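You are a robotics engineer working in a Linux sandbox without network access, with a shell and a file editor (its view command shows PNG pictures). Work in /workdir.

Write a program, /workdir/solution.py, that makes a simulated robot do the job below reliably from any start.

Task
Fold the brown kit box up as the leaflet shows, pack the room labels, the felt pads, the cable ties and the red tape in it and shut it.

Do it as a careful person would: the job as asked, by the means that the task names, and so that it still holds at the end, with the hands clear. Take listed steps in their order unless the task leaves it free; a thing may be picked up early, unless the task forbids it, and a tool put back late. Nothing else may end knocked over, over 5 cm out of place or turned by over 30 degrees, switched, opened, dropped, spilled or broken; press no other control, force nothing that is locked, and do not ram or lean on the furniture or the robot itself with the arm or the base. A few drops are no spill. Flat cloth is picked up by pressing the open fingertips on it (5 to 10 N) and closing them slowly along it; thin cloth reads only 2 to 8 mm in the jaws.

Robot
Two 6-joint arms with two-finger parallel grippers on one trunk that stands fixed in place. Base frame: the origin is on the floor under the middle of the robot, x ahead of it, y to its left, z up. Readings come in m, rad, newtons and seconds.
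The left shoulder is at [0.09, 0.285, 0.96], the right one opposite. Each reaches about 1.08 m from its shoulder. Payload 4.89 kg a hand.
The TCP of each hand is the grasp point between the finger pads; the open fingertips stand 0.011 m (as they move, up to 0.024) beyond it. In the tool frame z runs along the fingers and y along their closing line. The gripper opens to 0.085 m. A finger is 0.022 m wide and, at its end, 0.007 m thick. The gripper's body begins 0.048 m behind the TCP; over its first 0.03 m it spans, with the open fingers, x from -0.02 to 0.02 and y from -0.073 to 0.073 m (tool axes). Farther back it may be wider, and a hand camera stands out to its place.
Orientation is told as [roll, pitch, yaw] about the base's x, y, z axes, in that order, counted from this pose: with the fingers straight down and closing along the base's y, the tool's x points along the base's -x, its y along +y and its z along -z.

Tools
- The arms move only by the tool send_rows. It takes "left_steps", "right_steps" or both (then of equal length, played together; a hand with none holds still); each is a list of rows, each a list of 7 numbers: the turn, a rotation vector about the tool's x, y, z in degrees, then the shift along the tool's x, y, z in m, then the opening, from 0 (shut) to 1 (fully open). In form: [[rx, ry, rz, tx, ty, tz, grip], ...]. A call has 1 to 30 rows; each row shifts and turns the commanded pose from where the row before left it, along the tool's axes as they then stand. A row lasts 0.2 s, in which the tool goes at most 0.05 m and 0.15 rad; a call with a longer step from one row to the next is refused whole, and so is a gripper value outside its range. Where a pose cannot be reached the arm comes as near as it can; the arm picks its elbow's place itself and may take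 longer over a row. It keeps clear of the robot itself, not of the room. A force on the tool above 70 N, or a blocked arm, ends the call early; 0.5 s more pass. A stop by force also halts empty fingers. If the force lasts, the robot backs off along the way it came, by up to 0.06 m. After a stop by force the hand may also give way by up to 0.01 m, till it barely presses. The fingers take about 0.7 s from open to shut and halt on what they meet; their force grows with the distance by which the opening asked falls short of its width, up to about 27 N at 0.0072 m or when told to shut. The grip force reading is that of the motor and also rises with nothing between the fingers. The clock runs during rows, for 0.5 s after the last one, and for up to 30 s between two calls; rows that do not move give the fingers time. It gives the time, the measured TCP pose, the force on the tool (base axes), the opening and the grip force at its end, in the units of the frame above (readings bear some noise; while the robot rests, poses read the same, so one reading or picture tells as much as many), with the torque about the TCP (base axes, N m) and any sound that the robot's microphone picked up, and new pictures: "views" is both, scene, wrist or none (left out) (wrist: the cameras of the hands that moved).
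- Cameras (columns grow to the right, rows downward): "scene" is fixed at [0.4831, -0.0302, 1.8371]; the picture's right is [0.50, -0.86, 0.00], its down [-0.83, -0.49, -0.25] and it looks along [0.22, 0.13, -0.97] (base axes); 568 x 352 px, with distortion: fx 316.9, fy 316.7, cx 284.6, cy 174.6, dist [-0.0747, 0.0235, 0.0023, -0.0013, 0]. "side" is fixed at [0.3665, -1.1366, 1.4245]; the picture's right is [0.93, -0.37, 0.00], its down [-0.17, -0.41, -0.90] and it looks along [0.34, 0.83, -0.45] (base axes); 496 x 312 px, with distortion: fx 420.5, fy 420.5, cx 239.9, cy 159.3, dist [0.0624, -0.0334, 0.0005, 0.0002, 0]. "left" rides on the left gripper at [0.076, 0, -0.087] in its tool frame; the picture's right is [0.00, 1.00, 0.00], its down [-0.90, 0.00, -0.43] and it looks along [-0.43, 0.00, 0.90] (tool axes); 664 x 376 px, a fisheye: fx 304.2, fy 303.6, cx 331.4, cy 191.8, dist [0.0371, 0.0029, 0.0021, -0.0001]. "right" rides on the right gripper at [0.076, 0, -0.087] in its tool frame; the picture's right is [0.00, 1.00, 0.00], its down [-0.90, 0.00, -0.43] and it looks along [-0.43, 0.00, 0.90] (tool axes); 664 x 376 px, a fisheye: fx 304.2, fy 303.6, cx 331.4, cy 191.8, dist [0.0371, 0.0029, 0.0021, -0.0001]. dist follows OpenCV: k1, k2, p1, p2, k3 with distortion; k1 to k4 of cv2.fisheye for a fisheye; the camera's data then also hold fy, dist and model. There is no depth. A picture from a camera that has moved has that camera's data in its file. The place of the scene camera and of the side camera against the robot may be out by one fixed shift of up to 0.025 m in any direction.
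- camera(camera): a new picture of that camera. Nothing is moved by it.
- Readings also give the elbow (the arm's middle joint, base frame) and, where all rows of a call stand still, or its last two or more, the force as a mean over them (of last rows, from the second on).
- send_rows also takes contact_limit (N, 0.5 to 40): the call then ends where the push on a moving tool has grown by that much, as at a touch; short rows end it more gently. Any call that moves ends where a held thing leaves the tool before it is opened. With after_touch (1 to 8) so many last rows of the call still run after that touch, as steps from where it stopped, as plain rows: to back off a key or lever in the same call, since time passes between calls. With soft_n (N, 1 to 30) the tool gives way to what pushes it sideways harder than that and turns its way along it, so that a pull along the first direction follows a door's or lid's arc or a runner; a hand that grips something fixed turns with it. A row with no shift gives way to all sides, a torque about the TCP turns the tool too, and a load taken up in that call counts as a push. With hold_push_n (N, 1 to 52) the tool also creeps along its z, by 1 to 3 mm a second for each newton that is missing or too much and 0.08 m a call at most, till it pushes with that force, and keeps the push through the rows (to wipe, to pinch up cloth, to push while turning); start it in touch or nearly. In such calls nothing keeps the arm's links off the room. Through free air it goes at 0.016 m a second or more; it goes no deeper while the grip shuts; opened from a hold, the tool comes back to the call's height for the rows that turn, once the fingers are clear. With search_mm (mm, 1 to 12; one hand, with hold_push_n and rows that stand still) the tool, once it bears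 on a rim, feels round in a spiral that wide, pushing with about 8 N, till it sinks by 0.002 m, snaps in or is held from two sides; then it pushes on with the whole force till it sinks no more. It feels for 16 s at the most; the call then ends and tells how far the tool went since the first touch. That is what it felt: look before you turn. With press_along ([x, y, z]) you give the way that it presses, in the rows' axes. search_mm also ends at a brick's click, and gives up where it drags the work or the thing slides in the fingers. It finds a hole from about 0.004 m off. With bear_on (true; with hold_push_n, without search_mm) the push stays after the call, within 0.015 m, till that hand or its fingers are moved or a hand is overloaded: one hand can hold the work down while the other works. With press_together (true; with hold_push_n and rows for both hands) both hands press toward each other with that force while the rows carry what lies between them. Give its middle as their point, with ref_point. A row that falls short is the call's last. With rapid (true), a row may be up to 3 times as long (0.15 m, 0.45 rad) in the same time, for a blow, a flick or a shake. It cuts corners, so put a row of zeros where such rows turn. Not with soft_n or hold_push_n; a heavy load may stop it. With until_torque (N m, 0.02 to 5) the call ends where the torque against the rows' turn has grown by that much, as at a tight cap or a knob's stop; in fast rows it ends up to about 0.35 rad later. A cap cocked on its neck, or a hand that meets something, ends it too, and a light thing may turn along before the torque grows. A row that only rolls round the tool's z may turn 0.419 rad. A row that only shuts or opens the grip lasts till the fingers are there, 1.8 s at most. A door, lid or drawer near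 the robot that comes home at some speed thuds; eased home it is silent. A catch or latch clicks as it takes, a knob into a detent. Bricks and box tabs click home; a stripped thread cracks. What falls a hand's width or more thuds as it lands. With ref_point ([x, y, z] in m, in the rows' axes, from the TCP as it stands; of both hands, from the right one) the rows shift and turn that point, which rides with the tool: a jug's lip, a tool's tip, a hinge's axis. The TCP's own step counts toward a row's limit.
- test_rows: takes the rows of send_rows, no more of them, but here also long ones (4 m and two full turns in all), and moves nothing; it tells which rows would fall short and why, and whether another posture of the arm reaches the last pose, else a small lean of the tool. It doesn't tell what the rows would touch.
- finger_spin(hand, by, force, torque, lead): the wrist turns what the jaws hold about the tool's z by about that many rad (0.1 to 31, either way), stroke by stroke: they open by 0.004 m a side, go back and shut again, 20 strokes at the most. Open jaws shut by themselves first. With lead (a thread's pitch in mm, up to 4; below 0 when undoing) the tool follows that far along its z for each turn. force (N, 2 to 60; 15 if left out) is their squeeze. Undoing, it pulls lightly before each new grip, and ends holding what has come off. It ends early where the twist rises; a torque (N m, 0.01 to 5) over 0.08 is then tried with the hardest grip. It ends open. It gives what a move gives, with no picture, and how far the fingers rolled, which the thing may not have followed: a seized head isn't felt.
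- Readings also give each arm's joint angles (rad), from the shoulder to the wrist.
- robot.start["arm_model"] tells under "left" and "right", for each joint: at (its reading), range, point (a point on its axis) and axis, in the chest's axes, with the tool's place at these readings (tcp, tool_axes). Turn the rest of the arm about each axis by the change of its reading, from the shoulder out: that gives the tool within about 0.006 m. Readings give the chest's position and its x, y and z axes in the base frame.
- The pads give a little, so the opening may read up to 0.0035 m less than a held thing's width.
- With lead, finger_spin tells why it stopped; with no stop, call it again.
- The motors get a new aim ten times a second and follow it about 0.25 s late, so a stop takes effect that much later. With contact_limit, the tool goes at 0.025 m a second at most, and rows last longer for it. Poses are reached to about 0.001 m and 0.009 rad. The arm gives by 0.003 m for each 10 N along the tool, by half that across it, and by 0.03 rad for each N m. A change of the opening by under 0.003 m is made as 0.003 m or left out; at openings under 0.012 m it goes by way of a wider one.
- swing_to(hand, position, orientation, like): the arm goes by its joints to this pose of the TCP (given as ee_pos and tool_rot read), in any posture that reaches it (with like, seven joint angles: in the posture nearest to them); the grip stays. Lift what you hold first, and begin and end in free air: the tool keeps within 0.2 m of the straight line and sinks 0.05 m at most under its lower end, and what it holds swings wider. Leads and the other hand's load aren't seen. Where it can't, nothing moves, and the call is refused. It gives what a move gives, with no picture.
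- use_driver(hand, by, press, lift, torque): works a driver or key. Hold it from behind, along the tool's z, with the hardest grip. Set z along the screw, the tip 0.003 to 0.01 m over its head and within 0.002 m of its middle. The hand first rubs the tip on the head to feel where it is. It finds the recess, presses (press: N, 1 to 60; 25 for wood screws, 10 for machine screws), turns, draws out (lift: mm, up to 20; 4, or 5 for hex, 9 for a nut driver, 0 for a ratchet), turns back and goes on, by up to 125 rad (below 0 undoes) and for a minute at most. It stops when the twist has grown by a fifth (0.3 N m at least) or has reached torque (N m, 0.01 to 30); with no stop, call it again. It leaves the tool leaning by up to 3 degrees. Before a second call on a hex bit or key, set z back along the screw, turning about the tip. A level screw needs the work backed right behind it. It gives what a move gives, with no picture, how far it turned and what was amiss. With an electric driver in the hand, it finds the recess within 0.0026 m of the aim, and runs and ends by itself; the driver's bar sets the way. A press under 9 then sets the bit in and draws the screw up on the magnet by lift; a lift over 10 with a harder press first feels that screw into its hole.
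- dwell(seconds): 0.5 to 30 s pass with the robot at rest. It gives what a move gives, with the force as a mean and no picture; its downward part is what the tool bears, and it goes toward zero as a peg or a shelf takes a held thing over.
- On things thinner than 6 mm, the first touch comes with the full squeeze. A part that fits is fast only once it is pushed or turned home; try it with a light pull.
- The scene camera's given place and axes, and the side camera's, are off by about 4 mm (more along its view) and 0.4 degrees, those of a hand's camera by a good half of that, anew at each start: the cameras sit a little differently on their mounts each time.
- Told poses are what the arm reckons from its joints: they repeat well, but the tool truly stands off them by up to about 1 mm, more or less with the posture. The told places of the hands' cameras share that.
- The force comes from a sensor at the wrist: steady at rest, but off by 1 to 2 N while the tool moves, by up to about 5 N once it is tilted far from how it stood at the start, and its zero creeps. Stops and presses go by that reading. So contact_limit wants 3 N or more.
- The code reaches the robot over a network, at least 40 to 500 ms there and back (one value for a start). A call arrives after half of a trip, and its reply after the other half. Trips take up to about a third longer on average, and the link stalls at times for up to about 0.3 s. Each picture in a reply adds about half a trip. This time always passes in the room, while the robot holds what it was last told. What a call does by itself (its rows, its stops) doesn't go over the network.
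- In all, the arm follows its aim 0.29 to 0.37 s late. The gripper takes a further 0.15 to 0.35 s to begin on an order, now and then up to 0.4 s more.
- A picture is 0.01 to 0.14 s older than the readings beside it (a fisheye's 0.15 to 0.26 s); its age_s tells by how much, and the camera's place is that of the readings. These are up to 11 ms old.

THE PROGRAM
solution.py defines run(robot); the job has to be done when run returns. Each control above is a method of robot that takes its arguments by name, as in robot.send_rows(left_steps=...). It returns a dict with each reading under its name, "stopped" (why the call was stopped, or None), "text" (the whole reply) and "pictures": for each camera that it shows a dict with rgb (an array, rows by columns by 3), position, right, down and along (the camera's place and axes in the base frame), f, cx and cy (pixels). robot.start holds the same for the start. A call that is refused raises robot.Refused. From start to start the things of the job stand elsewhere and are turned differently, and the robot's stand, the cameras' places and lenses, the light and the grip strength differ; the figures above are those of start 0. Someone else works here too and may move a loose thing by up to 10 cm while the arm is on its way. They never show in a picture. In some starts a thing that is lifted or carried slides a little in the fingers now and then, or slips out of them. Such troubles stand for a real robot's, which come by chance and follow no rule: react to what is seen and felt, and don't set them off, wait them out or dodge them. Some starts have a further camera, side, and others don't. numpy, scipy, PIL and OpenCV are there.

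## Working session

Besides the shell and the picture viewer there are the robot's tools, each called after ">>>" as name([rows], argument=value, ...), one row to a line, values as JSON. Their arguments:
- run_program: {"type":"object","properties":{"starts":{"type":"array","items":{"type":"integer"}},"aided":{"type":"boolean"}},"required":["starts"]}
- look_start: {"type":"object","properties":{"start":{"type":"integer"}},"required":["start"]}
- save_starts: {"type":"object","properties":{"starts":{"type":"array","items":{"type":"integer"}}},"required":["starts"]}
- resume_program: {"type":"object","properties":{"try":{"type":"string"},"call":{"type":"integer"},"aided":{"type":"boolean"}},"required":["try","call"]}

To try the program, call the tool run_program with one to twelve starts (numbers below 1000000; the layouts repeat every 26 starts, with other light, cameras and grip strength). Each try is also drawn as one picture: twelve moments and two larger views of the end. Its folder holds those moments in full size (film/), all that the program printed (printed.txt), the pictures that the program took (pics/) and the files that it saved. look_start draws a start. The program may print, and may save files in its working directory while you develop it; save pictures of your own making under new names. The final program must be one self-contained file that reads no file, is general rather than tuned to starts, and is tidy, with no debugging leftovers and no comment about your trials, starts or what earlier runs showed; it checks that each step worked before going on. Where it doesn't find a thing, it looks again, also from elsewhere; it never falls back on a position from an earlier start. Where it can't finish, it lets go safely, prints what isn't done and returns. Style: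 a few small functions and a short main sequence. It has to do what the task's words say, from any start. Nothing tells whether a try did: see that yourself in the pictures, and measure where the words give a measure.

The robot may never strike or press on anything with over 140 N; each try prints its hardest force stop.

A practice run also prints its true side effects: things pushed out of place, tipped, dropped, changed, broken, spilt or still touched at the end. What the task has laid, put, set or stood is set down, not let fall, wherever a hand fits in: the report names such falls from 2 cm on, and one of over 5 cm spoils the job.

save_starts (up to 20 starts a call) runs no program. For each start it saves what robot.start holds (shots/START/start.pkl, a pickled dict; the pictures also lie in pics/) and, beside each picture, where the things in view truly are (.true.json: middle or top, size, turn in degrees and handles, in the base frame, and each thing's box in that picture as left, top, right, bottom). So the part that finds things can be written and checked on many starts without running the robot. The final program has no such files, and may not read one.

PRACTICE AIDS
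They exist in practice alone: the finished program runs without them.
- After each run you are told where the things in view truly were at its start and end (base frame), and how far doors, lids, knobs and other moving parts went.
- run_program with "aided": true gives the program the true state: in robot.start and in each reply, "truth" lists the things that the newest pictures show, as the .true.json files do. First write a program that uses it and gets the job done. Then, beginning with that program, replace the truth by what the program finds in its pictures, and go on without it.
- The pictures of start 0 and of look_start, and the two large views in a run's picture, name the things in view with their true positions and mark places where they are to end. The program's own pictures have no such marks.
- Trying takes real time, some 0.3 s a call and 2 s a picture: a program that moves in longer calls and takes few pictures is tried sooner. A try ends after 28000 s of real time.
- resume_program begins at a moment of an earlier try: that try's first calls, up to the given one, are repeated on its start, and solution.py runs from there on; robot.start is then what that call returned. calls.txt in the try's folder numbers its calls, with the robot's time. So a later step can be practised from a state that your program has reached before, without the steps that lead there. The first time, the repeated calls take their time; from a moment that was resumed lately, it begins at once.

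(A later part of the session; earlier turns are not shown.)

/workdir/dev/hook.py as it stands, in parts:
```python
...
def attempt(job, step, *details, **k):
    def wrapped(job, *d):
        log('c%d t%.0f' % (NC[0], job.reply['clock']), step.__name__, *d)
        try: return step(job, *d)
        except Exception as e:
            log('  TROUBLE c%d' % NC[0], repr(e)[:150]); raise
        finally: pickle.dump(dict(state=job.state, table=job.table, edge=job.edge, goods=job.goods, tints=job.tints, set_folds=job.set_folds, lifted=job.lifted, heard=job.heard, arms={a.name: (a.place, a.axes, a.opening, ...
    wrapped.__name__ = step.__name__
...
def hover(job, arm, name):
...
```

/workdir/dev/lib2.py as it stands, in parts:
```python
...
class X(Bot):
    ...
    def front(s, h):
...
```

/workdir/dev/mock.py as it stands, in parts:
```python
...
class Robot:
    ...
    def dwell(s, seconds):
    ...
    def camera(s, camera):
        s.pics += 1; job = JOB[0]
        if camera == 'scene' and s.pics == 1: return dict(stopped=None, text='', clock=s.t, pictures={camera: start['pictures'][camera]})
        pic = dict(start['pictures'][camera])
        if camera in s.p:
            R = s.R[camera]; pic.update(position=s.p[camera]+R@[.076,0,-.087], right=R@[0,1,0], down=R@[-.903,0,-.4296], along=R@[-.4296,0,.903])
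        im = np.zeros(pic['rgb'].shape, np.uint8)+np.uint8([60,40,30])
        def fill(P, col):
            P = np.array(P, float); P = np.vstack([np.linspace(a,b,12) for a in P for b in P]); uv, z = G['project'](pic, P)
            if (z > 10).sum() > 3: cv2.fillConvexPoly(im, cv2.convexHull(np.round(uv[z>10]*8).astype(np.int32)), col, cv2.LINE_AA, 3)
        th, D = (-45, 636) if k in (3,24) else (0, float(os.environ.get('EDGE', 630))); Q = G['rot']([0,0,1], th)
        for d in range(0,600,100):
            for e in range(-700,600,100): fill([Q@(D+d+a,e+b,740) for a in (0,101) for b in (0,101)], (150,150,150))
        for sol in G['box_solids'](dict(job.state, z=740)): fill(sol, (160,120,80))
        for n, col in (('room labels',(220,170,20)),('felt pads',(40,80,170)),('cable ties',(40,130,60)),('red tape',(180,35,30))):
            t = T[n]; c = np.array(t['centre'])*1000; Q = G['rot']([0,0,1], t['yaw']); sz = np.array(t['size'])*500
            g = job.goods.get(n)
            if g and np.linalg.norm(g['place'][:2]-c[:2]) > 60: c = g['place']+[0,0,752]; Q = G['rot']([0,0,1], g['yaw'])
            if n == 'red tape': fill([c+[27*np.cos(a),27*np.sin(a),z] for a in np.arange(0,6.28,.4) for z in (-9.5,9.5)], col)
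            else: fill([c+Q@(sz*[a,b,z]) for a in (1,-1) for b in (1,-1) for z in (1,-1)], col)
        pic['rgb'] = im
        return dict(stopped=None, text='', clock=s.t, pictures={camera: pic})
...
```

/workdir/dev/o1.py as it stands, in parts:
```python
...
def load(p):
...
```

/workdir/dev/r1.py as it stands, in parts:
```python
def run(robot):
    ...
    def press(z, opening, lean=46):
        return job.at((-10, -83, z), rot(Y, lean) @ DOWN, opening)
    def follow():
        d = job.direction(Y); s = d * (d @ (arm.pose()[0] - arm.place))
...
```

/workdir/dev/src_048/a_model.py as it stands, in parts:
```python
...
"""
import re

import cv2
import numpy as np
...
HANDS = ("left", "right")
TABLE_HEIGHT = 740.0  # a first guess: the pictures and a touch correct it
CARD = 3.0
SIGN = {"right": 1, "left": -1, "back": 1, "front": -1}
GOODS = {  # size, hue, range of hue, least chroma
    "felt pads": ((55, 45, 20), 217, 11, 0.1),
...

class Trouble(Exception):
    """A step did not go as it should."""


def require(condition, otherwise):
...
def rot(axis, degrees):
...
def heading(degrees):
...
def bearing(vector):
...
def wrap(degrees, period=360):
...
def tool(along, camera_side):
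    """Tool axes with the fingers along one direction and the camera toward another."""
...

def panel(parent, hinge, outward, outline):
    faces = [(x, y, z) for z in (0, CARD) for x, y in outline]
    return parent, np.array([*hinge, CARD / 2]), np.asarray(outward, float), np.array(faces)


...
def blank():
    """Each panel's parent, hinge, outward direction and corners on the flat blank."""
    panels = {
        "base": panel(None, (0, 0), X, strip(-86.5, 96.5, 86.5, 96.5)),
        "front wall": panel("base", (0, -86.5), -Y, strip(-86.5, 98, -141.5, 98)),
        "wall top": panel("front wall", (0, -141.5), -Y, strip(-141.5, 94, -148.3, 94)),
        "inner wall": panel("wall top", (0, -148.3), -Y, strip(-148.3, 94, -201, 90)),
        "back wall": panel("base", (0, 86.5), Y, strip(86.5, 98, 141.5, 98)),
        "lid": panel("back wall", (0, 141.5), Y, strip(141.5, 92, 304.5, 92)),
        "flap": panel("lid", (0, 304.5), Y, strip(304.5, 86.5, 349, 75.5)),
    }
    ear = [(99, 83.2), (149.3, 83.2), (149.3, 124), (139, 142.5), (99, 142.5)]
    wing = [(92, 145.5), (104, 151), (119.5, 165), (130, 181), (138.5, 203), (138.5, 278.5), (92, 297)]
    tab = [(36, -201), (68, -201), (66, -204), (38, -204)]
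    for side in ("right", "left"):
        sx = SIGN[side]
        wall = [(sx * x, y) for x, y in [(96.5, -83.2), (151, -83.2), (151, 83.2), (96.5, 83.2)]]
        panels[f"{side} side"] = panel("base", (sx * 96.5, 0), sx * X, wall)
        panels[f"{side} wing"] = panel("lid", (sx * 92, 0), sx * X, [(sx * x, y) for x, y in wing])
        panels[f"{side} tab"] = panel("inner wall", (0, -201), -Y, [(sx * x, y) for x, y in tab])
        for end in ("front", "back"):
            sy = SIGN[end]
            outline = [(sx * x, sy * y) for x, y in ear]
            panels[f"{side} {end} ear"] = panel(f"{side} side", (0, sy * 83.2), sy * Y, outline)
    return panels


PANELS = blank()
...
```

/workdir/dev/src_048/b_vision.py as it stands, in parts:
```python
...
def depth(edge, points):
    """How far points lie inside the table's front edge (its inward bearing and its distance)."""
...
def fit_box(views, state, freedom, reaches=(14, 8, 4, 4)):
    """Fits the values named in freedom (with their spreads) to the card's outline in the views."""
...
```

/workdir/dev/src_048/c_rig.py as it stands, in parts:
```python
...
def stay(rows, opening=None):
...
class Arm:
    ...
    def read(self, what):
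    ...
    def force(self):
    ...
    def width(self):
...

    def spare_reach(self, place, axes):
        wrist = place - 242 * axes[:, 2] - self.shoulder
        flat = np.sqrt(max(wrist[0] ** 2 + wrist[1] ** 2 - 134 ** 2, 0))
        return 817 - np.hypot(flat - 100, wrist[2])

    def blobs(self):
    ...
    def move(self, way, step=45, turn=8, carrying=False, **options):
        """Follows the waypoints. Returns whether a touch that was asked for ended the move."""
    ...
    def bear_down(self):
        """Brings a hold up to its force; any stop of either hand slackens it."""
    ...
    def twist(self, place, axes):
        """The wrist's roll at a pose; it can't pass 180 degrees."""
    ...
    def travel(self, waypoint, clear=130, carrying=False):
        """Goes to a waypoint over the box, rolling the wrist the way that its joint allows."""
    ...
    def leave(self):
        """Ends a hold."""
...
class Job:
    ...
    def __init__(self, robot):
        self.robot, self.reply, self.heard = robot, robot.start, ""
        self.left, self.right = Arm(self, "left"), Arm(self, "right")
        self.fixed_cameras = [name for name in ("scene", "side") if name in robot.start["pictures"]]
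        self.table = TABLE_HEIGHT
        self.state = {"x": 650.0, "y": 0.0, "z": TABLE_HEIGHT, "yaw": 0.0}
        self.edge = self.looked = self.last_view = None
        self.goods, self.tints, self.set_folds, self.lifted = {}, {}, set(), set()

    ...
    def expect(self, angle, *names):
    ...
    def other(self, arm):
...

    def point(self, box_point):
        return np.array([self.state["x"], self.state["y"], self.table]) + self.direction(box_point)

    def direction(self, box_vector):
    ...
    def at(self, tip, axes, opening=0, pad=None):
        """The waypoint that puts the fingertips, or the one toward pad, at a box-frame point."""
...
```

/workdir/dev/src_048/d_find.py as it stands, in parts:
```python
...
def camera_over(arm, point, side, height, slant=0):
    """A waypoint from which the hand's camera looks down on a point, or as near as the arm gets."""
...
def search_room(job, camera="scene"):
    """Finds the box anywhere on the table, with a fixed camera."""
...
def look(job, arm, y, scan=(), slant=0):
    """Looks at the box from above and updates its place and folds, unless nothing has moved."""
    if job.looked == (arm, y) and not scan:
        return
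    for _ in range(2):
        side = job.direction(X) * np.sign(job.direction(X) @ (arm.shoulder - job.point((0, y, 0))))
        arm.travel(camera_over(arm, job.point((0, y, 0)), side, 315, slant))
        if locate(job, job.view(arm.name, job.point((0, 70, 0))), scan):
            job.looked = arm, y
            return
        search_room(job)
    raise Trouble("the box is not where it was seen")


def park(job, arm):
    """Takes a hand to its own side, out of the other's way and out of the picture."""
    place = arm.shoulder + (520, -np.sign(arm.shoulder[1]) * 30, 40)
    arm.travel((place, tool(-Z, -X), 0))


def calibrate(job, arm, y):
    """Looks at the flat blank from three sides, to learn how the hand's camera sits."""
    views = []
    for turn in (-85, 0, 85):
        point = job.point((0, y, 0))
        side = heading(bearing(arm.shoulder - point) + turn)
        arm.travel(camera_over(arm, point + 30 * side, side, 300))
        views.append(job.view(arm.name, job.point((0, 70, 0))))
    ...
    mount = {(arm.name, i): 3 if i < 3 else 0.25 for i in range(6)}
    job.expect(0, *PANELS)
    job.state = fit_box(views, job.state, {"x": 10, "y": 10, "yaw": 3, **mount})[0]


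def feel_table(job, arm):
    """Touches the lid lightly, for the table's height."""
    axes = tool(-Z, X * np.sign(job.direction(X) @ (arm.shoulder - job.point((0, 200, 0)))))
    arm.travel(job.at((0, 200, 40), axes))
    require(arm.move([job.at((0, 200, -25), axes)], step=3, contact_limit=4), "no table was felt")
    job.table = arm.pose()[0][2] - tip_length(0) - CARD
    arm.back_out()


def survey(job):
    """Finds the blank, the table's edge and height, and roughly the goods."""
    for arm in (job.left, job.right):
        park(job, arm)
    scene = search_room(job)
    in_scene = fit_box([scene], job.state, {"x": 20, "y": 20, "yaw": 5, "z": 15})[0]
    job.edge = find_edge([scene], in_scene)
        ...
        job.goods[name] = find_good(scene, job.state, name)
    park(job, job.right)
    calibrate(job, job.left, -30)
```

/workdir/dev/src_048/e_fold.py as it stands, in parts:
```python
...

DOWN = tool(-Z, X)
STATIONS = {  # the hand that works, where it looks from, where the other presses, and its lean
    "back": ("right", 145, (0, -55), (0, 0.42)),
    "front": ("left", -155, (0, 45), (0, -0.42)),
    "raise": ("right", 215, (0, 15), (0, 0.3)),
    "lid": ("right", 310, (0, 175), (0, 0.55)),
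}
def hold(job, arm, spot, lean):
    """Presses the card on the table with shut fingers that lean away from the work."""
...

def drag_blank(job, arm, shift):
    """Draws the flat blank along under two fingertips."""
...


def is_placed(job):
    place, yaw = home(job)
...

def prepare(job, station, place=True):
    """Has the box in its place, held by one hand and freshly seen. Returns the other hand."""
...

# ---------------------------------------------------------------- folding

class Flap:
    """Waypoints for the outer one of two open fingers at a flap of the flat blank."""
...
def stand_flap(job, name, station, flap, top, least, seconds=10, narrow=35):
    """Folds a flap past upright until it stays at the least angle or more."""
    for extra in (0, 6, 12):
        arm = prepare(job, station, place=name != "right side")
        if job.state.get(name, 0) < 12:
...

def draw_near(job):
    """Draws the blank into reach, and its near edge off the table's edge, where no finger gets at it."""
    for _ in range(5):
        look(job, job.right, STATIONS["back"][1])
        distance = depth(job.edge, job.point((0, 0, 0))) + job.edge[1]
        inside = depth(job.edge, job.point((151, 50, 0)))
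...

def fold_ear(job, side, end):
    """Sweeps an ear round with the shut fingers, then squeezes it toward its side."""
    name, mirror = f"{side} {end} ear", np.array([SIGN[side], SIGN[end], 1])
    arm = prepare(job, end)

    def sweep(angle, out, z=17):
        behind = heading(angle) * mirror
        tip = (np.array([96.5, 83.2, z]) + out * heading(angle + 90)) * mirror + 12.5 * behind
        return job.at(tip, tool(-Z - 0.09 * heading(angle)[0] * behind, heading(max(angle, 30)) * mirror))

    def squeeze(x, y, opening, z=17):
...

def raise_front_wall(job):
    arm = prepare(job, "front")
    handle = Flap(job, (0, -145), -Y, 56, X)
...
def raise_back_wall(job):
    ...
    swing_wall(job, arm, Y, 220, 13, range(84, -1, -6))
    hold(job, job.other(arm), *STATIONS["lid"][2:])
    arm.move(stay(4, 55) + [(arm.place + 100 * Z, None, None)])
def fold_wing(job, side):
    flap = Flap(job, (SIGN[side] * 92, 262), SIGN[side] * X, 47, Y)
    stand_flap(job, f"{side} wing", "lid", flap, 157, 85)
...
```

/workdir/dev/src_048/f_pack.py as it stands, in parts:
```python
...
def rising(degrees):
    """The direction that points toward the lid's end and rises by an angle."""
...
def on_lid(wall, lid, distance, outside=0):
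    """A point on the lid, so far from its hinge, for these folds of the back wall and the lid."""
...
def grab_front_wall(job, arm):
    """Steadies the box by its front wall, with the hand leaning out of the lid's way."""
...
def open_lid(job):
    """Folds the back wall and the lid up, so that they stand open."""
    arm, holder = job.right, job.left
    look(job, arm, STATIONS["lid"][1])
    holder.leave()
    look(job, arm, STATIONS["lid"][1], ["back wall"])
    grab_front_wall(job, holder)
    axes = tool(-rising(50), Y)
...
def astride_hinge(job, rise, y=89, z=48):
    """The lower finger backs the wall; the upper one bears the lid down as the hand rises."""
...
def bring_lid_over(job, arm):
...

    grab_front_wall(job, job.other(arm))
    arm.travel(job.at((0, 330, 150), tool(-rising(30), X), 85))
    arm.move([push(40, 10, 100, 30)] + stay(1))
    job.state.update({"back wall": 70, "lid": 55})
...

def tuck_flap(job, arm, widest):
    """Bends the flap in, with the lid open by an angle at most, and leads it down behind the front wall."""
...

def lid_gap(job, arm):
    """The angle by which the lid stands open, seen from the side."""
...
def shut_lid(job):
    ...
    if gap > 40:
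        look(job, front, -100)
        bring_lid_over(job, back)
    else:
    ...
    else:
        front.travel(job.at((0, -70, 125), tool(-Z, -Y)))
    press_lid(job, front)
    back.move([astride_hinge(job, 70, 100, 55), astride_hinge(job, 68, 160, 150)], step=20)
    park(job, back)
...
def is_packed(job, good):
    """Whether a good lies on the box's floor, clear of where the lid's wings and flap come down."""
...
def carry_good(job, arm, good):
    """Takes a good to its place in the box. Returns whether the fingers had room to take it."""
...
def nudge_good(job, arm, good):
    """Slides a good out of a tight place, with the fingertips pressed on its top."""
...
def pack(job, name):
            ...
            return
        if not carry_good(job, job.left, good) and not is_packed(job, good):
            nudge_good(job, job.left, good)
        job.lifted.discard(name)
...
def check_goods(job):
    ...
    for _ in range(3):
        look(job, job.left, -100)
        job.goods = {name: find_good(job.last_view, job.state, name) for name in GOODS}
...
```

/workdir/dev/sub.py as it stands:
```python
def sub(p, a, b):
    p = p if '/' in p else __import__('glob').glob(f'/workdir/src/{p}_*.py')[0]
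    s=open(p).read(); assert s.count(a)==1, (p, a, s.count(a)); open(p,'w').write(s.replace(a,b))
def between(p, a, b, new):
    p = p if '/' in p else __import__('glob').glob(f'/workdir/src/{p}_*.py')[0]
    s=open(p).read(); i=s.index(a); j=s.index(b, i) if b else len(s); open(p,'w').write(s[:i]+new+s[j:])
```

View /workdir/view/a.png

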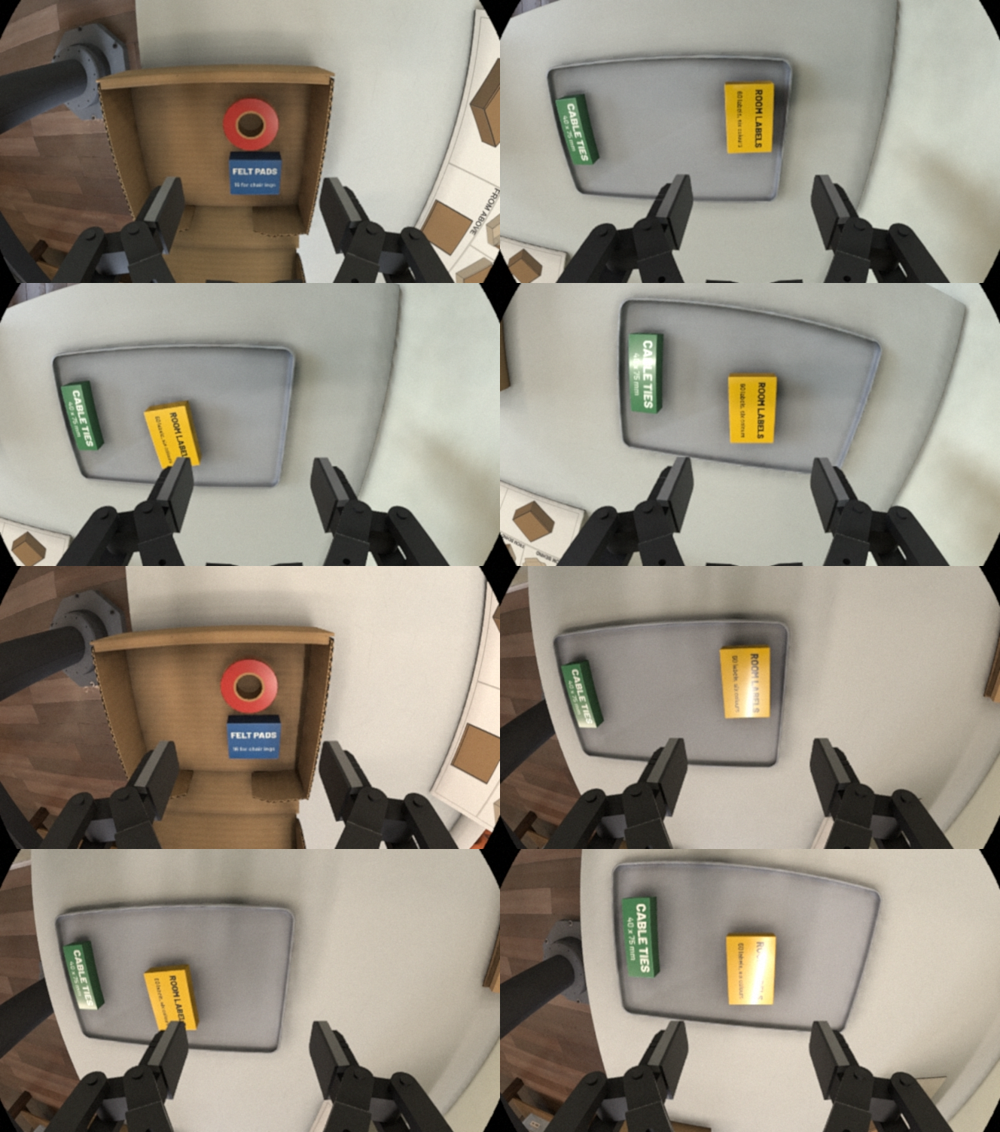

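```bash
cd /workdir; python3 -c "
from PIL import Image
import glob,json
ims=[Image.open(f).convert('RGB') for k in (3,24) for f in sorted(glob.glob(f'shots/{k}/pics/000_s*.png'))]
W=Image.new('RGB',(1200,760))
for i,m in enumerate(ims): W.paste(m,(600*(i%2),380*(i//2)))
W.save('view/a.png')
for k in (3,24):
    T={}
    for f in glob.glob(f'shots/{k}/pics/*.true.json'):
        for t in json.load(open(f))['things']: T[t['name']]=t
    for n,t in T.items():
        if n=='brown kit box' or not n.startswith('brown'): print(k,n,t.get('centre'),t.get('yaw'),t.get('size'))
"; ls shots/3/pics shots/24/pics
```

```text
3 brown kit box [0.459, -0.62, 0.741] 159.0 [0.193, 0.173, 0.003]
3 room labels [0.696, -0.392, 0.753] 145.0 [0.07, 0.045, 0.018]
3 felt pads [0.694, -0.305, 0.754] 137.0 [0.055, 0.045, 0.02]
3 cable ties [0.804, -0.229, 0.753] 144.0 [0.08, 0.03, 0.018]
3 red tape [0.782, -0.297, 0.753] 142.0 [0.054, 0.054, 0.019]
24 brown kit box [0.464, -0.622, 0.741] 123.0 [0.193, 0.173, 0.003]
24 room labels [0.81, -0.403, 0.753] -127.0 [0.07, 0.045, 0.018]
24 felt pads [0.724, -0.402, 0.754] -135.0 [0.055, 0.045, 0.02]
24 cable ties [0.652, -0.289, 0.753] -128.0 [0.08, 0.03, 0.018]
24 red tape [0.719, -0.313, 0.753] -130.0 [0.054, 0.054, 0.019]
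shots/24/pics:
000_left.json
000_left.png
000_left.true.json
000_right.json
000_right.png
000_right.true.json
000_scene.json
000_scene.png
000_scene.true.json
000_side.json
000_side.png
000_side.true.json

shots/3/pics:
000_left.json
000_left.png
000_left.true.json
000_right.json
000_right.png
000_right.true.json
000_scene.json
000_scene.png
000_scene.true.json
000_side.json
000_side.png
000_side.true.json
```

View /workdir/view/a.png

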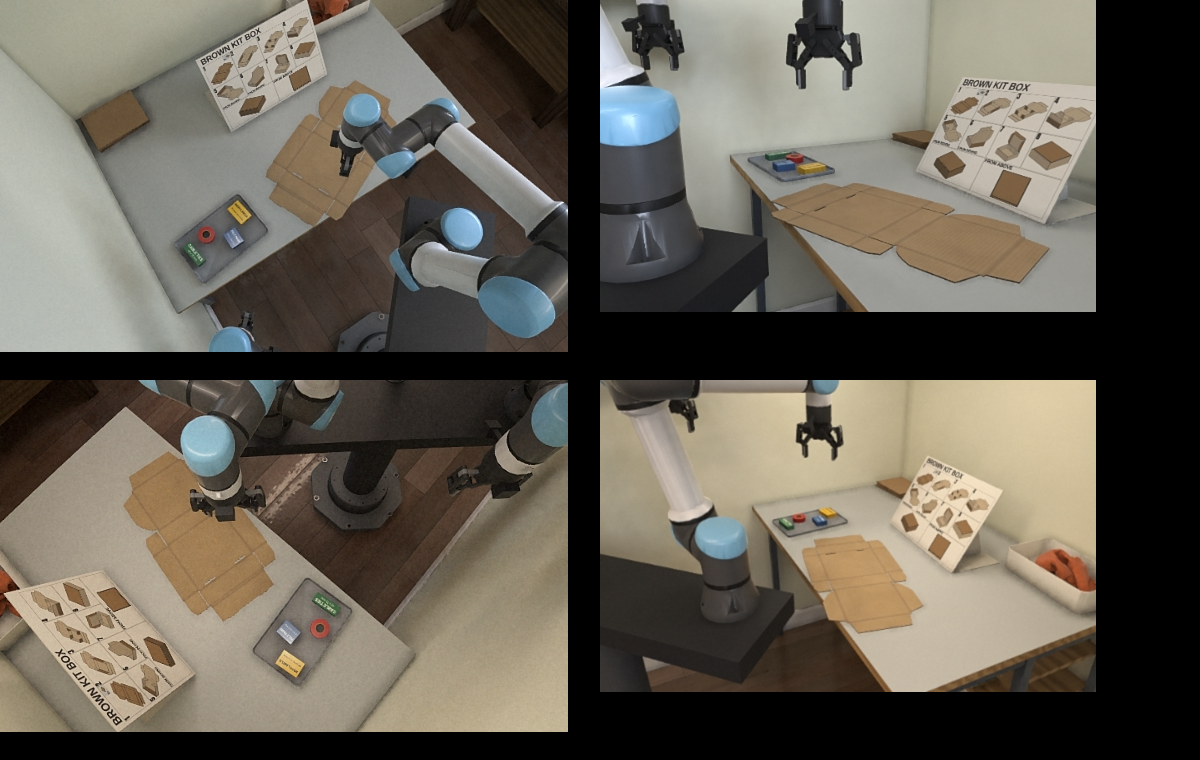

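```bash
cd /workdir; cat > /tmp/e1.py <<'EOF'
exec(open('/workdir/dev/sub.py').read())
sub('a', 'import re\n', 'import re\nfrom collections import namedtuple\n')
sub('a', '''

class Trouble(Exception):''', '''STATIONS = {  # the hand that works there, and the y over which it looks at the box
    "first": ("right", 145), "back": ("right", 145), "front": ("left", -155), "wall": ("left", -155),
    "raise": ("right", 215), "lid": ("right", 310), "open": ("right", 310),
}

# How the work is shared out, by how the robot stands to the table:
#   parks     the bearing of each hand's resting place from its shoulder
#   handle    the side that is folded first and by which the box is moved
#   packer    the hand that reaches the goods
#   sideways  the box's farthest place along the table's edge, and its least gap to the goods
#   slant     how far the left hand leans to reach the lid
#   holds     for each station, where the other hand presses and how it leans; with a
#             distance, the box lies that far from the left shoulder and points away from it
Stance = namedtuple("Stance", "parks handle packer sideways slant holds")
Hold = namedtuple("Hold", "spot lean distance", defaults=[None] * 3)
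SQUARE = Stance({"left": -3, "right": 3}, "right", "left", (-40, 290), 0, {
    "first": Hold((0, -55), (0, 0.42)), "back": Hold((0, -55), (0, 0.42)),
    "front": Hold((0, 45), (0, -0.42)), "wall": Hold((0, 45), (0, -0.42)),
    "raise": Hold((0, 15), (0, 0.3)), "lid": Hold((0, 175), (0, 0.55)), "open": Hold(),
})
ASKEW = Stance({"left": -55, "right": -85}, "left", "right", (30, 200), 22, {
    "first": Hold((50, -55), (-0.78, 0.45)), "back": Hold((0, -25), (0, 0.6), 955),
    "front": Hold((0, 55), (0, -0.5), 955), "wall": Hold((0, 55), (0, -0.5), 905),
    "raise": Hold((0, 55), (0, 0.3), 888), "lid": Hold((0, 160), (0, 0.95), 888), "open": Hold(),
})


class Trouble(Exception):''')
sub('c', '''        return 817 - np.hypot(flat - 100, wrist[2])
''', '''        slant = np.arctan2(axes[:, 2] @ heading(bearing(wrist)), -axes[2, 2])
        return 817 - np.hypot(flat - 100 * np.cos(slant), wrist[2] - 100 * np.sin(slant))
''')
sub('c', 'self.edge = self.looked = self.last_view = None', 'self.stance = self.edge = self.looked = self.last_view = None')
sub('c', '''    def point(self, box_point):''', '''    def packer(self):
        return getattr(self, self.stance.packer)

    def point(self, box_point):''')
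sub('d', '''    if job.looked == (arm, y) and not scan:
        return
    for _ in range(2):
        side = job.direction(X) * np.sign(job.direction(X) @ (arm.shoulder - job.point((0, y, 0))))
        arm.travel(camera_over(arm, job.point((0, y, 0)), side, 315, slant))
''', '''    if job.looked == (arm, y) and not scan:
        return
    if (arm.name, 0) not in job.state:
        calibrate(job, arm, y)
    clear = OVER_LID if job.state.get("back wall", 0) > 20 else 130
    for _ in range(2):
        arm.travel(camera_over(arm, job.point((0, y, 0)), job.direction(X), 315, slant), clear)
''')
sub('a', 'CARD = 3.0\n', 'CARD = 3.0\nOVER_LID = 300  # the height at which a hand passes over the open lid\n')
sub('d', '''    place = arm.shoulder + (520, -np.sign(arm.shoulder[1]) * 30, 40)
    arm.travel((place, tool(-Z, -X), 0))
''', '''    outward = heading(job.stance.parks[arm.name])
    arm.travel((arm.shoulder + 500 * outward + 40 * Z, tool(-Z, -outward), 0))
''')
sub('d', 'Looks at the flat blank from three sides', 'Looks at the blank from three sides')
sub('d', '''    job.expect(0, *PANELS)
    job.state = fit_box(views, job.state, {"x": 10, "y": 10, "yaw": 3, **mount})[0]
''', '''    folds = {name: 4 for name in PANELS if abs(job.state.get(name, 0)) > 5}
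    job.expect(0, *PANELS.keys() - folds)
    job.state = fit_box(views, job.state, {"x": 10, "y": 10, "yaw": 3, **mount, **folds})[0]
''')
sub('d', '''    axes = tool(-Z, X * np.sign(job.direction(X) @ (arm.shoulder - job.point((0, 200, 0)))))
    arm.travel(job.at((0, 200, 40), axes))
    require(arm.move([job.at((0, 200, -25), axes)], step=3''', '''    arm.travel(job.at((0, 200, 40), DOWN))
    require(arm.move([job.at((0, 200, -25), DOWN)], step=3''')
sub('d', '''    for arm in (job.left, job.right):
        park(job, arm)
    scene = search_room(job)
''', '''    if not job.stance:
        search_room(job)
        job.stance = SQUARE if job.left.distance(job.point((0, 0, 0))) < 1020 else ASKEW
    for arm in (job.left, job.right):
        park(job, arm)
    scene = search_room(job)
''')
sub('d', '''    park(job, job.right)
    calibrate(job, job.left, -30)
''', '''    if job.stance is SQUARE:
        park(job, job.right)
        calibrate(job, job.left, -30)
''')
sub('c', '''    def spare_reach(self''', '''    def distance(self, place):
        return np.linalg.norm((place - self.shoulder)[:2])

    def spare_reach(self''')
sub('a', '''def panel(parent''', '''DOWN = tool(-Z, X)


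def panel(parent''')
between('e', 'DOWN = tool(-Z, X)', 'def drag_blank', '''def hold(job, arm, station):
    """Presses the card on the table with shut fingers that lean away from the work."""
    spot, lean, _ = job.stance.holds[station]
    camera = 180 if np.hypot(*lean) < 0.7 else 50
    leans = [rot(Z, turn) @ (*lean, 0) for turn in (0, 15, -15, 30, -30, 45, -45)]
    options = [tool(lean - Z, rot(Z, camera) @ lean) for lean in leans]
    axes = max(options, key=lambda axes: min(arm.spare_reach(*job.at((*spot, 130), axes)[:2]), 25))
    arm.travel(job.at((*spot, 130), axes))
    arm.move([job.at((*spot, 17), axes)] + stay(3))
    arm.unloaded = arm.force()
    require(arm.move([job.at((*spot, -7), axes)], step=3, contact_limit=4), "nothing to hold on to")
    arm.pressing = job.point((*spot, 0))
    arm.bear_down()


def home(job, station):
    """The box's working place and yaw: near the edge, where both hands reach, and clear of the goods."""
    inward, along = heading(job.edge[0]), heading(job.edge[0] + 90)
    goods = [good["place"] @ along for good in job.goods.values() if good]
    farthest, gap = job.stance.sideways
    sideways = min([farthest] + [place - gap for place in goods if place > 150])
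    distance = job.stance.holds[station].distance
    if not distance:
        return inward * min(735, job.edge[1] + 114) + along * sideways, job.edge[0] + 180
    sideways -= job.left.shoulder @ along
    ray = along * sideways + inward * np.sqrt(distance ** 2 - sideways ** 2)
    return job.left.shoulder + ray, bearing(ray) - 90


def is_placed(job, station):
    place, yaw = home(job, station)
    slack = 10 if job.stance.holds[station].distance else 16
    return np.linalg.norm((job.point((0, 0, 0)) - place)[:2]) < slack and abs(wrap(job.state["yaw"] - yaw)) < 5


def carry_box(job, arm, place, yaw):
    """Takes the box by a standing side and slides it to a new place. It makes wide turns away from the goods."""
    def on_side(x, z, opening=0):
        return job.at((SIGN[job.stance.handle] * x, 0, z), tool(-Z, Y), opening)

    arm.travel(on_side(104, 110, 70))
    arm.move([on_side(104, 25, 70), on_side(96.5, 18, 40)] + stay(2))
    arm.move([on_side(96.5, 14)] + stay(5))
    require(1.5 < arm.width() < 6, "the side is not between the fingers")
    detour = heading(job.edge[0] - 90) * (90 if abs(wrap(yaw - job.state["yaw"])) > 40 else 0)
    job.state.update(x=place[0], y=place[1], yaw=yaw)
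    goal = on_side(96.5, 15)
    arm.move([(goal[0] + detour, *goal[1:]), goal] + stay(1), step=10, turn=2.3)
    arm.move([on_side(100, 20, 60)] + stay(3) + [on_side(100, 110, 60)])


''')
between('e', 'def is_placed(job):', '# ---------------------------------------------------------------- folding', '''def prepare(job, station):
    """Has the box in its place, held by one hand and freshly seen. Returns the other hand."""
    name, y = STATIONS[station]
    arm, spot = getattr(job, name), job.stance.holds[station].spot
    holder = job.other(arm)
    for _ in range(5):
        look(job, arm, y)
        if station != "first" and not is_placed(job, station):
            park(job, job.left)
            carry_box(job, job.right, *home(job, station))
        elif spot and (holder.pressing is None or np.linalg.norm(holder.pressing - job.point((*spot, 0))) > 15):
            hold(job, holder, station)
        else:
            return arm
    raise Trouble("the box won't stay in its place")


''')
sub('e', 'arm = prepare(job, station, place=name != "right side")', 'arm = prepare(job, station)')
between('e', 'def draw_near', 'def fold_ear', '''def way_into_reach(job):
    """The shift that brings the blank into reach, and its first side off the table's edge, where no finger gets at it."""
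    if job.stance is ASKEW:
        spot = job.point((*ASKEW.holds["first"].spot, 0))
        return heading(bearing(job.left.shoulder - spot)) * max(job.left.distance(spot) - 1025, 0)
    distance = depth(job.edge, job.point((0, 0, 0))) + job.edge[1]
    inside = depth(job.edge, job.point((151, 50, 0)))
    return -heading(job.edge[0]) * (distance - 810 if distance > 850 else (inside + 30) * (abs(inside) < 15))


def draw_near(job):
    for _ in range(5):
        look(job, job.right, STATIONS["first"][1])
        shift = way_into_reach(job)
        if job.state.get(f"{job.stance.handle} side", 0) > 12 or np.linalg.norm(shift) < 14:
            return
        park(job, job.left)
        drag_blank(job, job.right, shift / 0.66)


def fold_side(job, side):
    first = side == job.stance.handle
    if first:
        draw_near(job)
    flap = Flap(job, (SIGN[side] * 96.5, 50), SIGN[side] * X, 54.5, Y)
    stand_flap(job, f"{side} side", "first" if first else "back", flap, 155, 83)


''')
sub('e', '''def raise_front_wall(job):
    arm = prepare(job, "front")''', '''def raise_front_wall(job):
    arm = prepare(job, "wall")''')
sub('e', '''        return job.at((-10, -83, z), rot(Y, lean) @ DOWN, opening)
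''', '''        side = SIGN[job.stance.handle]
        return job.at((-10 * side, -83, z), rot(Y, lean * side) @ DOWN, opening)
''')
sub('e', 'hold(job, job.other(arm), *STATIONS["lid"][2:])', 'hold(job, job.other(arm), "lid")')
sub('f', '''    arm, holder = job.right, job.left
    look(job, arm, STATIONS["lid"][1])
    holder.leave()
    look(job, arm, STATIONS["lid"][1], ["back wall"])
''', '''    arm = prepare(job, "open")
    holder = job.other(arm)
    holder.leave()
    look(job, arm, STATIONS["open"][1], ["back wall"])
''')
sub('f', '''    park(job, arm)
    job.state.update({"back wall": 42, "lid": 18})
    look(job, holder, -100, ["back wall"])
''', '''    park(job, job.other(job.packer()))
    job.state.update({"back wall": 42, "lid": 18})
    look(job, job.packer(), -100, ["back wall"])
''')
sub('f', '''    grab_front_wall(job, job.other(arm))
    arm.travel(job.at((0, 330, 150), tool(-rising(30), X), 85))
''', '''    arm.travel(job.at((0, 330, 150), tool(-rising(30), X), 85), OVER_LID)
    grab_front_wall(job, job.other(arm))
''')
between('f', 'def tuck_flap', 'def lid_gap', '''def at_front(job, y, z, rise):
    """The left hand's waypoint at the box's front, leaning as far as it must to reach."""
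    slant = job.stance.slant
    return job.at((slant, y, z + 7 * np.sin(np.radians(slant))), rot(Y, slant) @ tool(-rising(rise), -Y))


def tuck_flap(job, arm, widest):
    """Bends the flap in, with the lid open by an angle at most, and leads it down behind the front wall."""
    def on_flap(gap, flap):
        gap = min(gap, widest)
        tip = on_lid(90, 90 - gap, 163) + 28 * rising(180 - gap + flap) + CARD / 2 * rising(90 - gap + flap)
        return at_front(job, *(tip - 11 * rising(13))[1:], 103)

    arm.travel(at_front(job, -150, 190, 103))
    arm.move([on_flap(32, 25)] + stay(2))
    for stop in ((28, 55), (27, 70), (27, 85), (27, 98), (25, 106), (20, 106), (16, 106), (13, 106)):
        arm.move([on_flap(*stop)] + stay(2), step=8)
    job.other(arm).move([astride_hinge(job, 76)] + stay(3), turn=3)
    arm.move([at_front(job, -105, 70, 103), at_front(job, -105, 125, 103)], step=20)


def press_lid(job, arm):
    arm.travel(at_front(job, -70, 125, 90))
    arm.move([at_front(job, -74, 100, 90)] + stay(2), step=20)
    zero = arm.force()
    require(not arm.move([at_front(job, -79, 64, 90)], step=4, contact_limit=15), "the flap is not behind the wall")
    for z in range(57, 35, -3):
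        arm.move([at_front(job, -79, z, 90)] + stay(3))
        if arm.force()[2] - zero[2] > 30:
            break
    job.dwell(10)
    arm.move([at_front(job, -79, 70, 90), at_front(job, -130, 170, 90)], step=20)


''')
sub('f', '''        look(job, front, -100)
''', '''        look(job, job.packer(), -100)
''')
sub('f', '''    else:
        front.travel(job.at((0, -70, 125), tool(-Z, -Y)))
''', '')
sub('f', '''    for _ in range(5):
        good = hover(job, job.left, name)
''', '''    arm = job.packer()
    for _ in range(5):
        good = hover(job, arm, name)
''')
sub('f', '''        if not carry_good(job, job.left, good) and not is_packed(job, good):
            nudge_good(job, job.left, good)''', '''        if not carry_good(job, arm, good) and not is_packed(job, good):
            nudge_good(job, arm, good)''')
sub('f', 'look(job, job.left, -100)', 'look(job, job.packer(), -100)')
sub('g', '''        for side in ("right", "left"):
            attempt(job, fold_side, side)''', '''        for side in sorted(HANDS, key=lambda side: side != job.stance.handle):
            attempt(job, fold_side, side)''')
EOF
python3 /tmp/e1.py; sed -i 's/(-45, 636)/(-45, 600)/' dev/mock.py; sed -i "s/if camera == 'scene' and s.pics == 1:/if camera == 'scene' and s.pics <= 2:/" dev/mock.py
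sed -i 's/edge=job.edge, goods/stance=job.stance is ASKEW, edge=job.edge, goods/' dev/hook.py; cat dev/res.py; cat dev/r1.py; dev/mk; (time python3 dev/mock.py 3) 2>&1 | tail -40
```

```text
# ---- resume harness
def restore(robot, run_dir, call, at=None):
    import glob
    lay = int(run_dir.split('start')[1].split('_')[0]) % 26
    if 'arm_model' not in robot.start:
        robot.start['arm_model'] = pickle.load(open(f'/workdir/shots/{lay}/start.pkl','rb'))['arm_model']
    robot.start.setdefault('pictures', {}); job = Job(robot); job.fixed_cameras = ['scene']; job.hear(robot.start)
    d = pickle.load(open(f'/workdir/runs/{run_dir}/job{call:03d}.pkl','rb'))
    for k, v in d.items():
        if k != 'arms': setattr(job, k, v)
    for a in (job.left, job.right):
        p, ax, o, pr, a.unloaded = d['arms'][a.name]
        if pr is not None or at is None: a.place, a.axes, a.opening, a.pressing = p, ax, o, pr
    NC[0] = at or call
    return job
def snap(job, *cams):
    for c in cams:
        try: job.hear(job.robot.camera(camera=c))
        except job.robot.Refused: pass
def run(robot):
    job = restore(robot, '042_start0', 119, 133)
    arm = job.left
    arm.opening = 0
    arm.place, arm.axes, _ = job.at((0, -83, 23.5), DOWN, 0, Y)
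    def press(z, opening, lean=46):
        return job.at((-10, -83, z), rot(Y, lean) @ DOWN, opening)
    def follow():
        d = job.direction(Y); s = d * (d @ (arm.pose()[0] - arm.place))
        job.state['x'] += s[0]; job.state['y'] += s[1]
    follow()
    arm.move(stay(5, 14) + [press(27, 14, 20), press(30, 14), press(16, 14)] + stay(2))
    arm.move([press(16, 9.3)] + stay(4))
    for z in np.arange(10, -20, -2.5):
        follow()
        arm.move([press(z, 9.3)] + stay(3))
        if arm.force()[2] > 33 and job.heard.count('click') < 2:
            arm.move(stay(4, 0))
            arm.move(stay(5, 9.3))
        if arm.force()[2] > 50:
            break
    job.dwell(8)
    arm.move([press(30, 9.3), press(30, 30)] + stay(4) + [press(30, 30, 0), press(130, 30, 0)])
  WARN near limit right [-0.5  0.5  2.   2.4  1.6  3. ] move:472<dbg_move:1352<fold_ear:897<wrapped:1373
  WARN unreachable right (array([ 0.6, -0.5,  0.8]), array([-0.5,  0.5,  2. ,  2.4,  1.6,  3. ])) move:472<dbg_move:1352<fold_ear:897<wrapped:1373
  WARN unreachable right (array([ 0.6, -0.5,  0.8]), array([-0.4,  0.4,  2.1,  2.6,  1.6,  3. ])) move:472<dbg_move:1352<fold_ear:898<wrapped:1373
  WARN unreachable right (array([ 0.6, -0.5,  0.8]), array([-0.4,  0.5,  2.1,  2.5,  1.6,  3. ])) move:472<dbg_move:1352<fold_ear:900<wrapped:1373
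  WARN unreachable right (array([ 0.6, -0.5,  0.8]), array([-0.4,  0.4,  2.1,  2.6,  1.6,  3. ])) move:472<dbg_move:1352<fold_ear:902<wrapped:1373
  WARN unreachable right (array([ 0.6, -0.5,  0.8]), array([-0.4,  0.4,  2.1,  2.6,  1.6,  3. ])) move:472<dbg_move:1352<fold_ear:903<wrapped:1373
  WARN unreachable right (array([ 0.6, -0.5,  0.9]), array([-0.4,  0.3,  2. ,  2.3,  1.6,  3. ])) move:472<dbg_move:1352<travel:515<look:634
  WARN unreachable right (array([ 0.6, -0.6,  1. ]), array([-0.4,  0.5,  1.4,  1.4,  1.8,  3. ])) move:472<dbg_move:1352<travel:515<hold:707
  WARN unreachable right (array([ 0.5, -0.5,  0.9]), array([-0.7,  0.2,  2.1,  1.9,  1.4,  3. ])) move:472<dbg_move:1352<hold:708<prepare:772
  WARN unreachable right (array([ 0.5, -0.5,  0.8]), array([-0.7,  0.4,  2.1,  2.1,  1.4,  3. ])) move:472<dbg_move:1352<hold:710<prepare:772
  WARN unreachable right (array([ 0.5, -0.5,  0.8]), array([-0.7,  0.4,  2.1,  2.2,  1.4,  3. ])) move:472<dbg_move:1352<bear_down:495<hold:712
  WARN unreachable right (array([ 0.5, -0.5,  0.7]), array([-0.7,  0.5,  2.1,  2.2,  1.4,  3. ])) move:472<dbg_move:1352<leave:527<travel:506
  WARN unreachable right (array([ 0.5, -0.5,  0.9]), array([-0.7,  0.2,  2.1,  1.9,  1.4,  3. ])) move:472<dbg_move:1352<travel:515<carry_box:740
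  WARN unreachable right (array([ 0.5, -0.4,  0.8]), array([-0.2,  0.3,  2.2,  2.5,  1.6,  3. ])) move:472<dbg_move:1352<carry_box:741<prepare:770
  WARN unreachable right (array([ 0.5, -0.4,  0.8]), array([-0.3,  0.4,  2.2,  2.6,  1.6,  3. ])) move:472<dbg_move:1352<carry_box:742<prepare:770
  WARN unreachable right (array([ 0.5, -0.4,  0.8]), array([-0.2,  0.4,  2.2,  2.6,  1.6,  3. ])) move:472<dbg_move:1352<carry_box:747<prepare:770
  WARN unreachable right (array([ 0.5, -0.4,  0.8]), array([-0.2,  0.3,  2.3,  2.6,  1.6,  3. ])) move:472<dbg_move:1352<carry_box:748<prepare:770
  WARN near limit left [1.  1.1 0.1 1.3 1.6 1.4] move:472<dbg_move:1352<travel:515<look:634
  WARN unreachable left (array([ 0.4, -0.4,  1. ]), array([1. , 1.1, 0.3, 1.2, 1.6, 1.4])) move:472<dbg_move:1352<travel:515<look:634
  WARN unreachable right (array([ 0.5, -0.6,  1. ]), array([-0.5,  0.4,  1.4,  1.4,  1.8,  3. ])) move:472<dbg_move:1352<travel:515<slide_under:812
  WARN unreachable right (array([ 0.5, -0.7,  0.8]), array([-0.8,  0.5,  2.2,  2.8,  1.5,  3. ])) move:472<dbg_move:1352<slide_under:814<raise_back_wall:992
  WARN unreachable right (array([ 0.5, -0.7,  0.8]), array([-0.6,  0.4,  2. ,  2.5,  1.9,  3. ])) move:472<dbg_move:1352<pinch:829<raise_back_wall:994
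  WARN unreachable right (array([ 0.5, -0.7,  0.8]), array([-0.7,  0.4,  2.2,  2.8,  1.7,  3. ])) move:472<dbg_move:1352<pinch:830<raise_back_wall:994
  WARN unreachable right (array([ 0.5, -0.7,  0.8]), array([-0.7,  0.5,  1.9,  2.4,  1.8,  3. ])) move:472<dbg_move:1352<pinch:833<raise_back_wall:994
  WARN unreachable right (array([ 0.5, -0.7,  0.8]), array([-0.6,  0.4,  2. ,  2.5,  1.9,  3. ])) move:472<dbg_move:1352<swing_wall:918<raise_back_wall:995
  WARN unreachable right (array([ 0.4, -0.5,  1. ]), array([-0.2, -0.2,  2.2,  2.1,  1.9,  3. ])) move:472<dbg_move:1352<swing_wall:918<raise_back_wall:996
  WARN unreachable right (array([ 0.5, -0.7,  0.8]), array([-0.9,  0.4,  2.2,  2.5,  1.3,  3. ])) move:472<dbg_move:1352<raise_back_wall:998<wrapped:1373
  WARN unreachable right (array([ 0.6, -0.7,  1. ]), array([-0.5,  0.3,  1.8,  2.2,  1.9,  3. ])) move:472<dbg_move:1352<travel:515<lift:803
  WARN unreachable right (array([ 0.6, -0.6,  0.8]), array([-0.6,  0.6,  1.9,  2.5,  1.6,  3. ])) move:472<dbg_move:1352<lift:807<stand_flap:842
  WARN unreachable right (array([ 0.6, -0.6,  0.8]), array([-0.6,  0.5,  2. ,  2.5,  1.6,  3. ])) move:472<dbg_move:1352<push_over:819<stand_flap:845
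  WARN unreachable right (array([ 0.5, -0.6,  0.8]), array([-0.6,  0.5,  2.1,  2.5,  1.6,  3. ])) move:472<dbg_move:1352<push_over:824<stand_flap:845
  WARN unreachable right (array([ 0.4, -0.7,  0.8]), array([-1. ,  0.3,  2.4,  2.7,  1.5,  3. ])) move:472<dbg_move:1352<slide_under:814<stand_flap:844
The box is folded, packed and shut.
mock done: t=958 calls=325 pics=55

real	0m41.947s
user	0m41.953s
sys	0m0.856s
```

```bash
cd /workdir; python3 - <<'EOF'
import pickle, numpy as np
s=pickle.load(open('shots/3/start.pkl','rb'))
for h in ('left','right'):
    m=s['arm_model'][h]; print(h, m['range'], m['at'], s[h+'_ee_pos'], s[h+'_tool_rot']); print(np.round(m['point'],3))
    p=np.array(s[h+'_ee_pos'])[:2]-np.array(m['point'][0][:2]); print('bearing',np.arctan2(p[1],p[0]), np.hypot(*p))
EOF
grep -l "joint limit\|end of its range" -r runs/*/printed.txt | head
```

```text
left [[-2.96706, 2.96706], [-1.65806, 1.95477], [0.0, 0.0], [0.03491, 2.86234], [-1.15192, 4.76475], [-2.96706, 2.96706], [-3.05433, 3.05433]] [0.51627, 0.40073, 0.0, 1.35228, 1.75301, 1.5708, 0.51644] [0.5603, -0.018, 1.0384] [0.0, 0.0, 0.0]
[[ 0.06   0.42   0.   ]
 [-0.008  0.3    0.   ]
 [-0.008  0.3    0.   ]
 [ 0.201  0.332  0.391]
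 [ 0.536  0.142  0.32 ]
 [ 0.473  0.031  0.32 ]
 [ 0.56  -0.018  0.22 ]]
bearing -0.7190988016071147 0.6649391626306875
right [[-2.96706, 2.96706], [-1.65806, 1.95477], [0.0, 0.0], [0.03491, 2.86234], [-1.15192, 4.76475], [-2.96706, 2.96706], [-3.05433, 3.05433]] [-0.7484, -0.33144, 0.0, 2.16595, 1.83469, 1.57202, -0.747] [0.4003, -0.5535, 1.0178] [-0.002, 0.0, -0.002]
[[ 0.06  -0.42   0.   ]
 [ 0.154 -0.319  0.   ]
 [ 0.154 -0.319  0.   ]
 [-0.037 -0.321  0.402]
 [ 0.241 -0.578  0.3  ]
 [ 0.327 -0.485  0.3  ]
 [ 0.4   -0.553  0.2  ]]
bearing -0.37385166203968034 0.3655493673910543
```

```bash
cd /workdir; cat > /tmp/e1.py <<'EOF'
exec(open('/workdir/dev/sub.py').read())
sub('e', '''    arm = prepare(job, end)

    def sweep''', '''    arm = prepare(job, end)
    wrist_allows = abs(arm.twist(*job.at(mirror * (96.5, 125, 0), tool(-Z, heading(30) * mirror))[:2])) < 145

    def sweep''')
sub('e', '''        return job.at(tip, tool(-Z - 0.09 * heading(angle)[0] * behind, heading(max(angle, 30)) * mirror))
''', '''        camera_side = heading(max(angle, 30 if wrist_allows else 70)) * mirror
        return job.at(tip, tool(-Z - 0.09 * heading(angle)[0] * behind, camera_side))
''')
EOF
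python3 /tmp/e1.py; dev/mk; for k in 3 24 16; do (python3 dev/mock.py $k > /tmp/m$k.txt 2>&1 &) ; done; sleep 75; tail -30 /tmp/m3.txt /tmp/m24.txt /tmp/m16.txt
```

```text
tail: option used in invalid context -- 3
```

```bash
cd /workdir; for k in 3 24 16; do echo == $k; tail -n 20 /tmp/m$k.txt; done; nproc
```

```text
== 3
  WARN near limit left [1.  1.1 0.1 1.3 1.6 1.4] move:472<dbg_move:1354<travel:515<look:634
  WARN unreachable left (array([ 0.4, -0.4,  1. ]), array([1. , 1. , 0.2, 1.2, 1.6, 1.4])) move:472<dbg_move:1354<travel:515<look:634
  WARN near limit right [-1.   0.1  2.3  2.4  1.5 -3. ] move:472<dbg_move:1354<travel:515<slide_under:812
  WARN near limit right [-1.   0.3  2.4  2.7  1.5 -3. ] move:472<dbg_move:1354<slide_under:814<stand_flap:844
  WARN near limit right [-0.9  0.2  2.3  2.6  1.5 -2.9] move:472<dbg_move:1354<push_over:824<stand_flap:845
  WARN near limit right [-1.  -0.   2.2  2.2  1.5 -2.9] move:472<dbg_move:1354<travel:515<look:634
The box is folded, packed and shut.
mock done: t=951 calls=324 pics=55
== 24
  WARN near limit left [1.  1.1 0.2 1.3 1.6 1.4] move:472<dbg_move:1354<travel:515<look:634
  WARN unreachable left (array([ 0.4, -0.4,  1. ]), array([1. , 1.1, 0.3, 1.2, 1.6, 1.4])) move:472<dbg_move:1354<travel:515<look:634
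  WARN near limit right [-0.9  0.1  2.2  2.4  1.5 -2.9] move:472<dbg_move:1354<travel:515<lift:803
  WARN near limit right [-0.9  0.4  2.3  2.7  1.5 -2.9] move:472<dbg_move:1354<lift:807<stand_flap:842
  WARN near limit right [-0.9  0.2  2.3  2.5  1.5 -2.9] move:472<dbg_move:1354<push_over:824<stand_flap:845
  WARN near limit right [-0.9  0.   2.2  2.2  1.5 -2.9] move:472<dbg_move:1354<travel:515<look:634
The box is folded, packed and shut.
mock done: t=965 calls=324 pics=55
== 16
  WARN unreachable left (array([0.8, 0.1, 1. ]), array([0.3, 1.2, 0. , 1. , 1.5, 0.3])) move:472<dbg_move:1354<travel:515<look:634
The box is folded, packed and shut.
mock done: t=757 calls=248 pics=44
2
```

```bash
cd /workdir; cat > /tmp/e1.py <<'EOF'
exec(open('/workdir/dev/sub.py').read())
sub('e', '''SIGN[side] * X, 47, Y)''', '''SIGN[side] * X, 47, Y if job.stance is SQUARE else -Y)''')
sub('d', '''clear = OVER_LID if job.state.get("back wall", 0) > 20 else 130''', '''clear = OVER_LID if job.state.get("back wall", 0) > 20 and arm is job.right else 130''')
sub('/workdir/dev/res.py', "        if k != 'arms': setattr(job, k, v)\n", "        if k != 'arms': setattr(job, k, v)\n    job.stance = ASKEW if d.get('stance') else SQUARE\n")
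EOF
python3 /tmp/e1.py; dev/mk; for k in 3 24; do (python3 dev/mock.py $k > /tmp/m$k.txt 2>&1 &) ; done; sleep 50; for k in 3 24; do echo == $k; tail -n 20 /tmp/m$k.txt; done
```

```text
== 3
The box is folded, packed and shut.
mock done: t=949 calls=324 pics=55
== 24
The box is folded, packed and shut.
mock done: t=963 calls=324 pics=55
```

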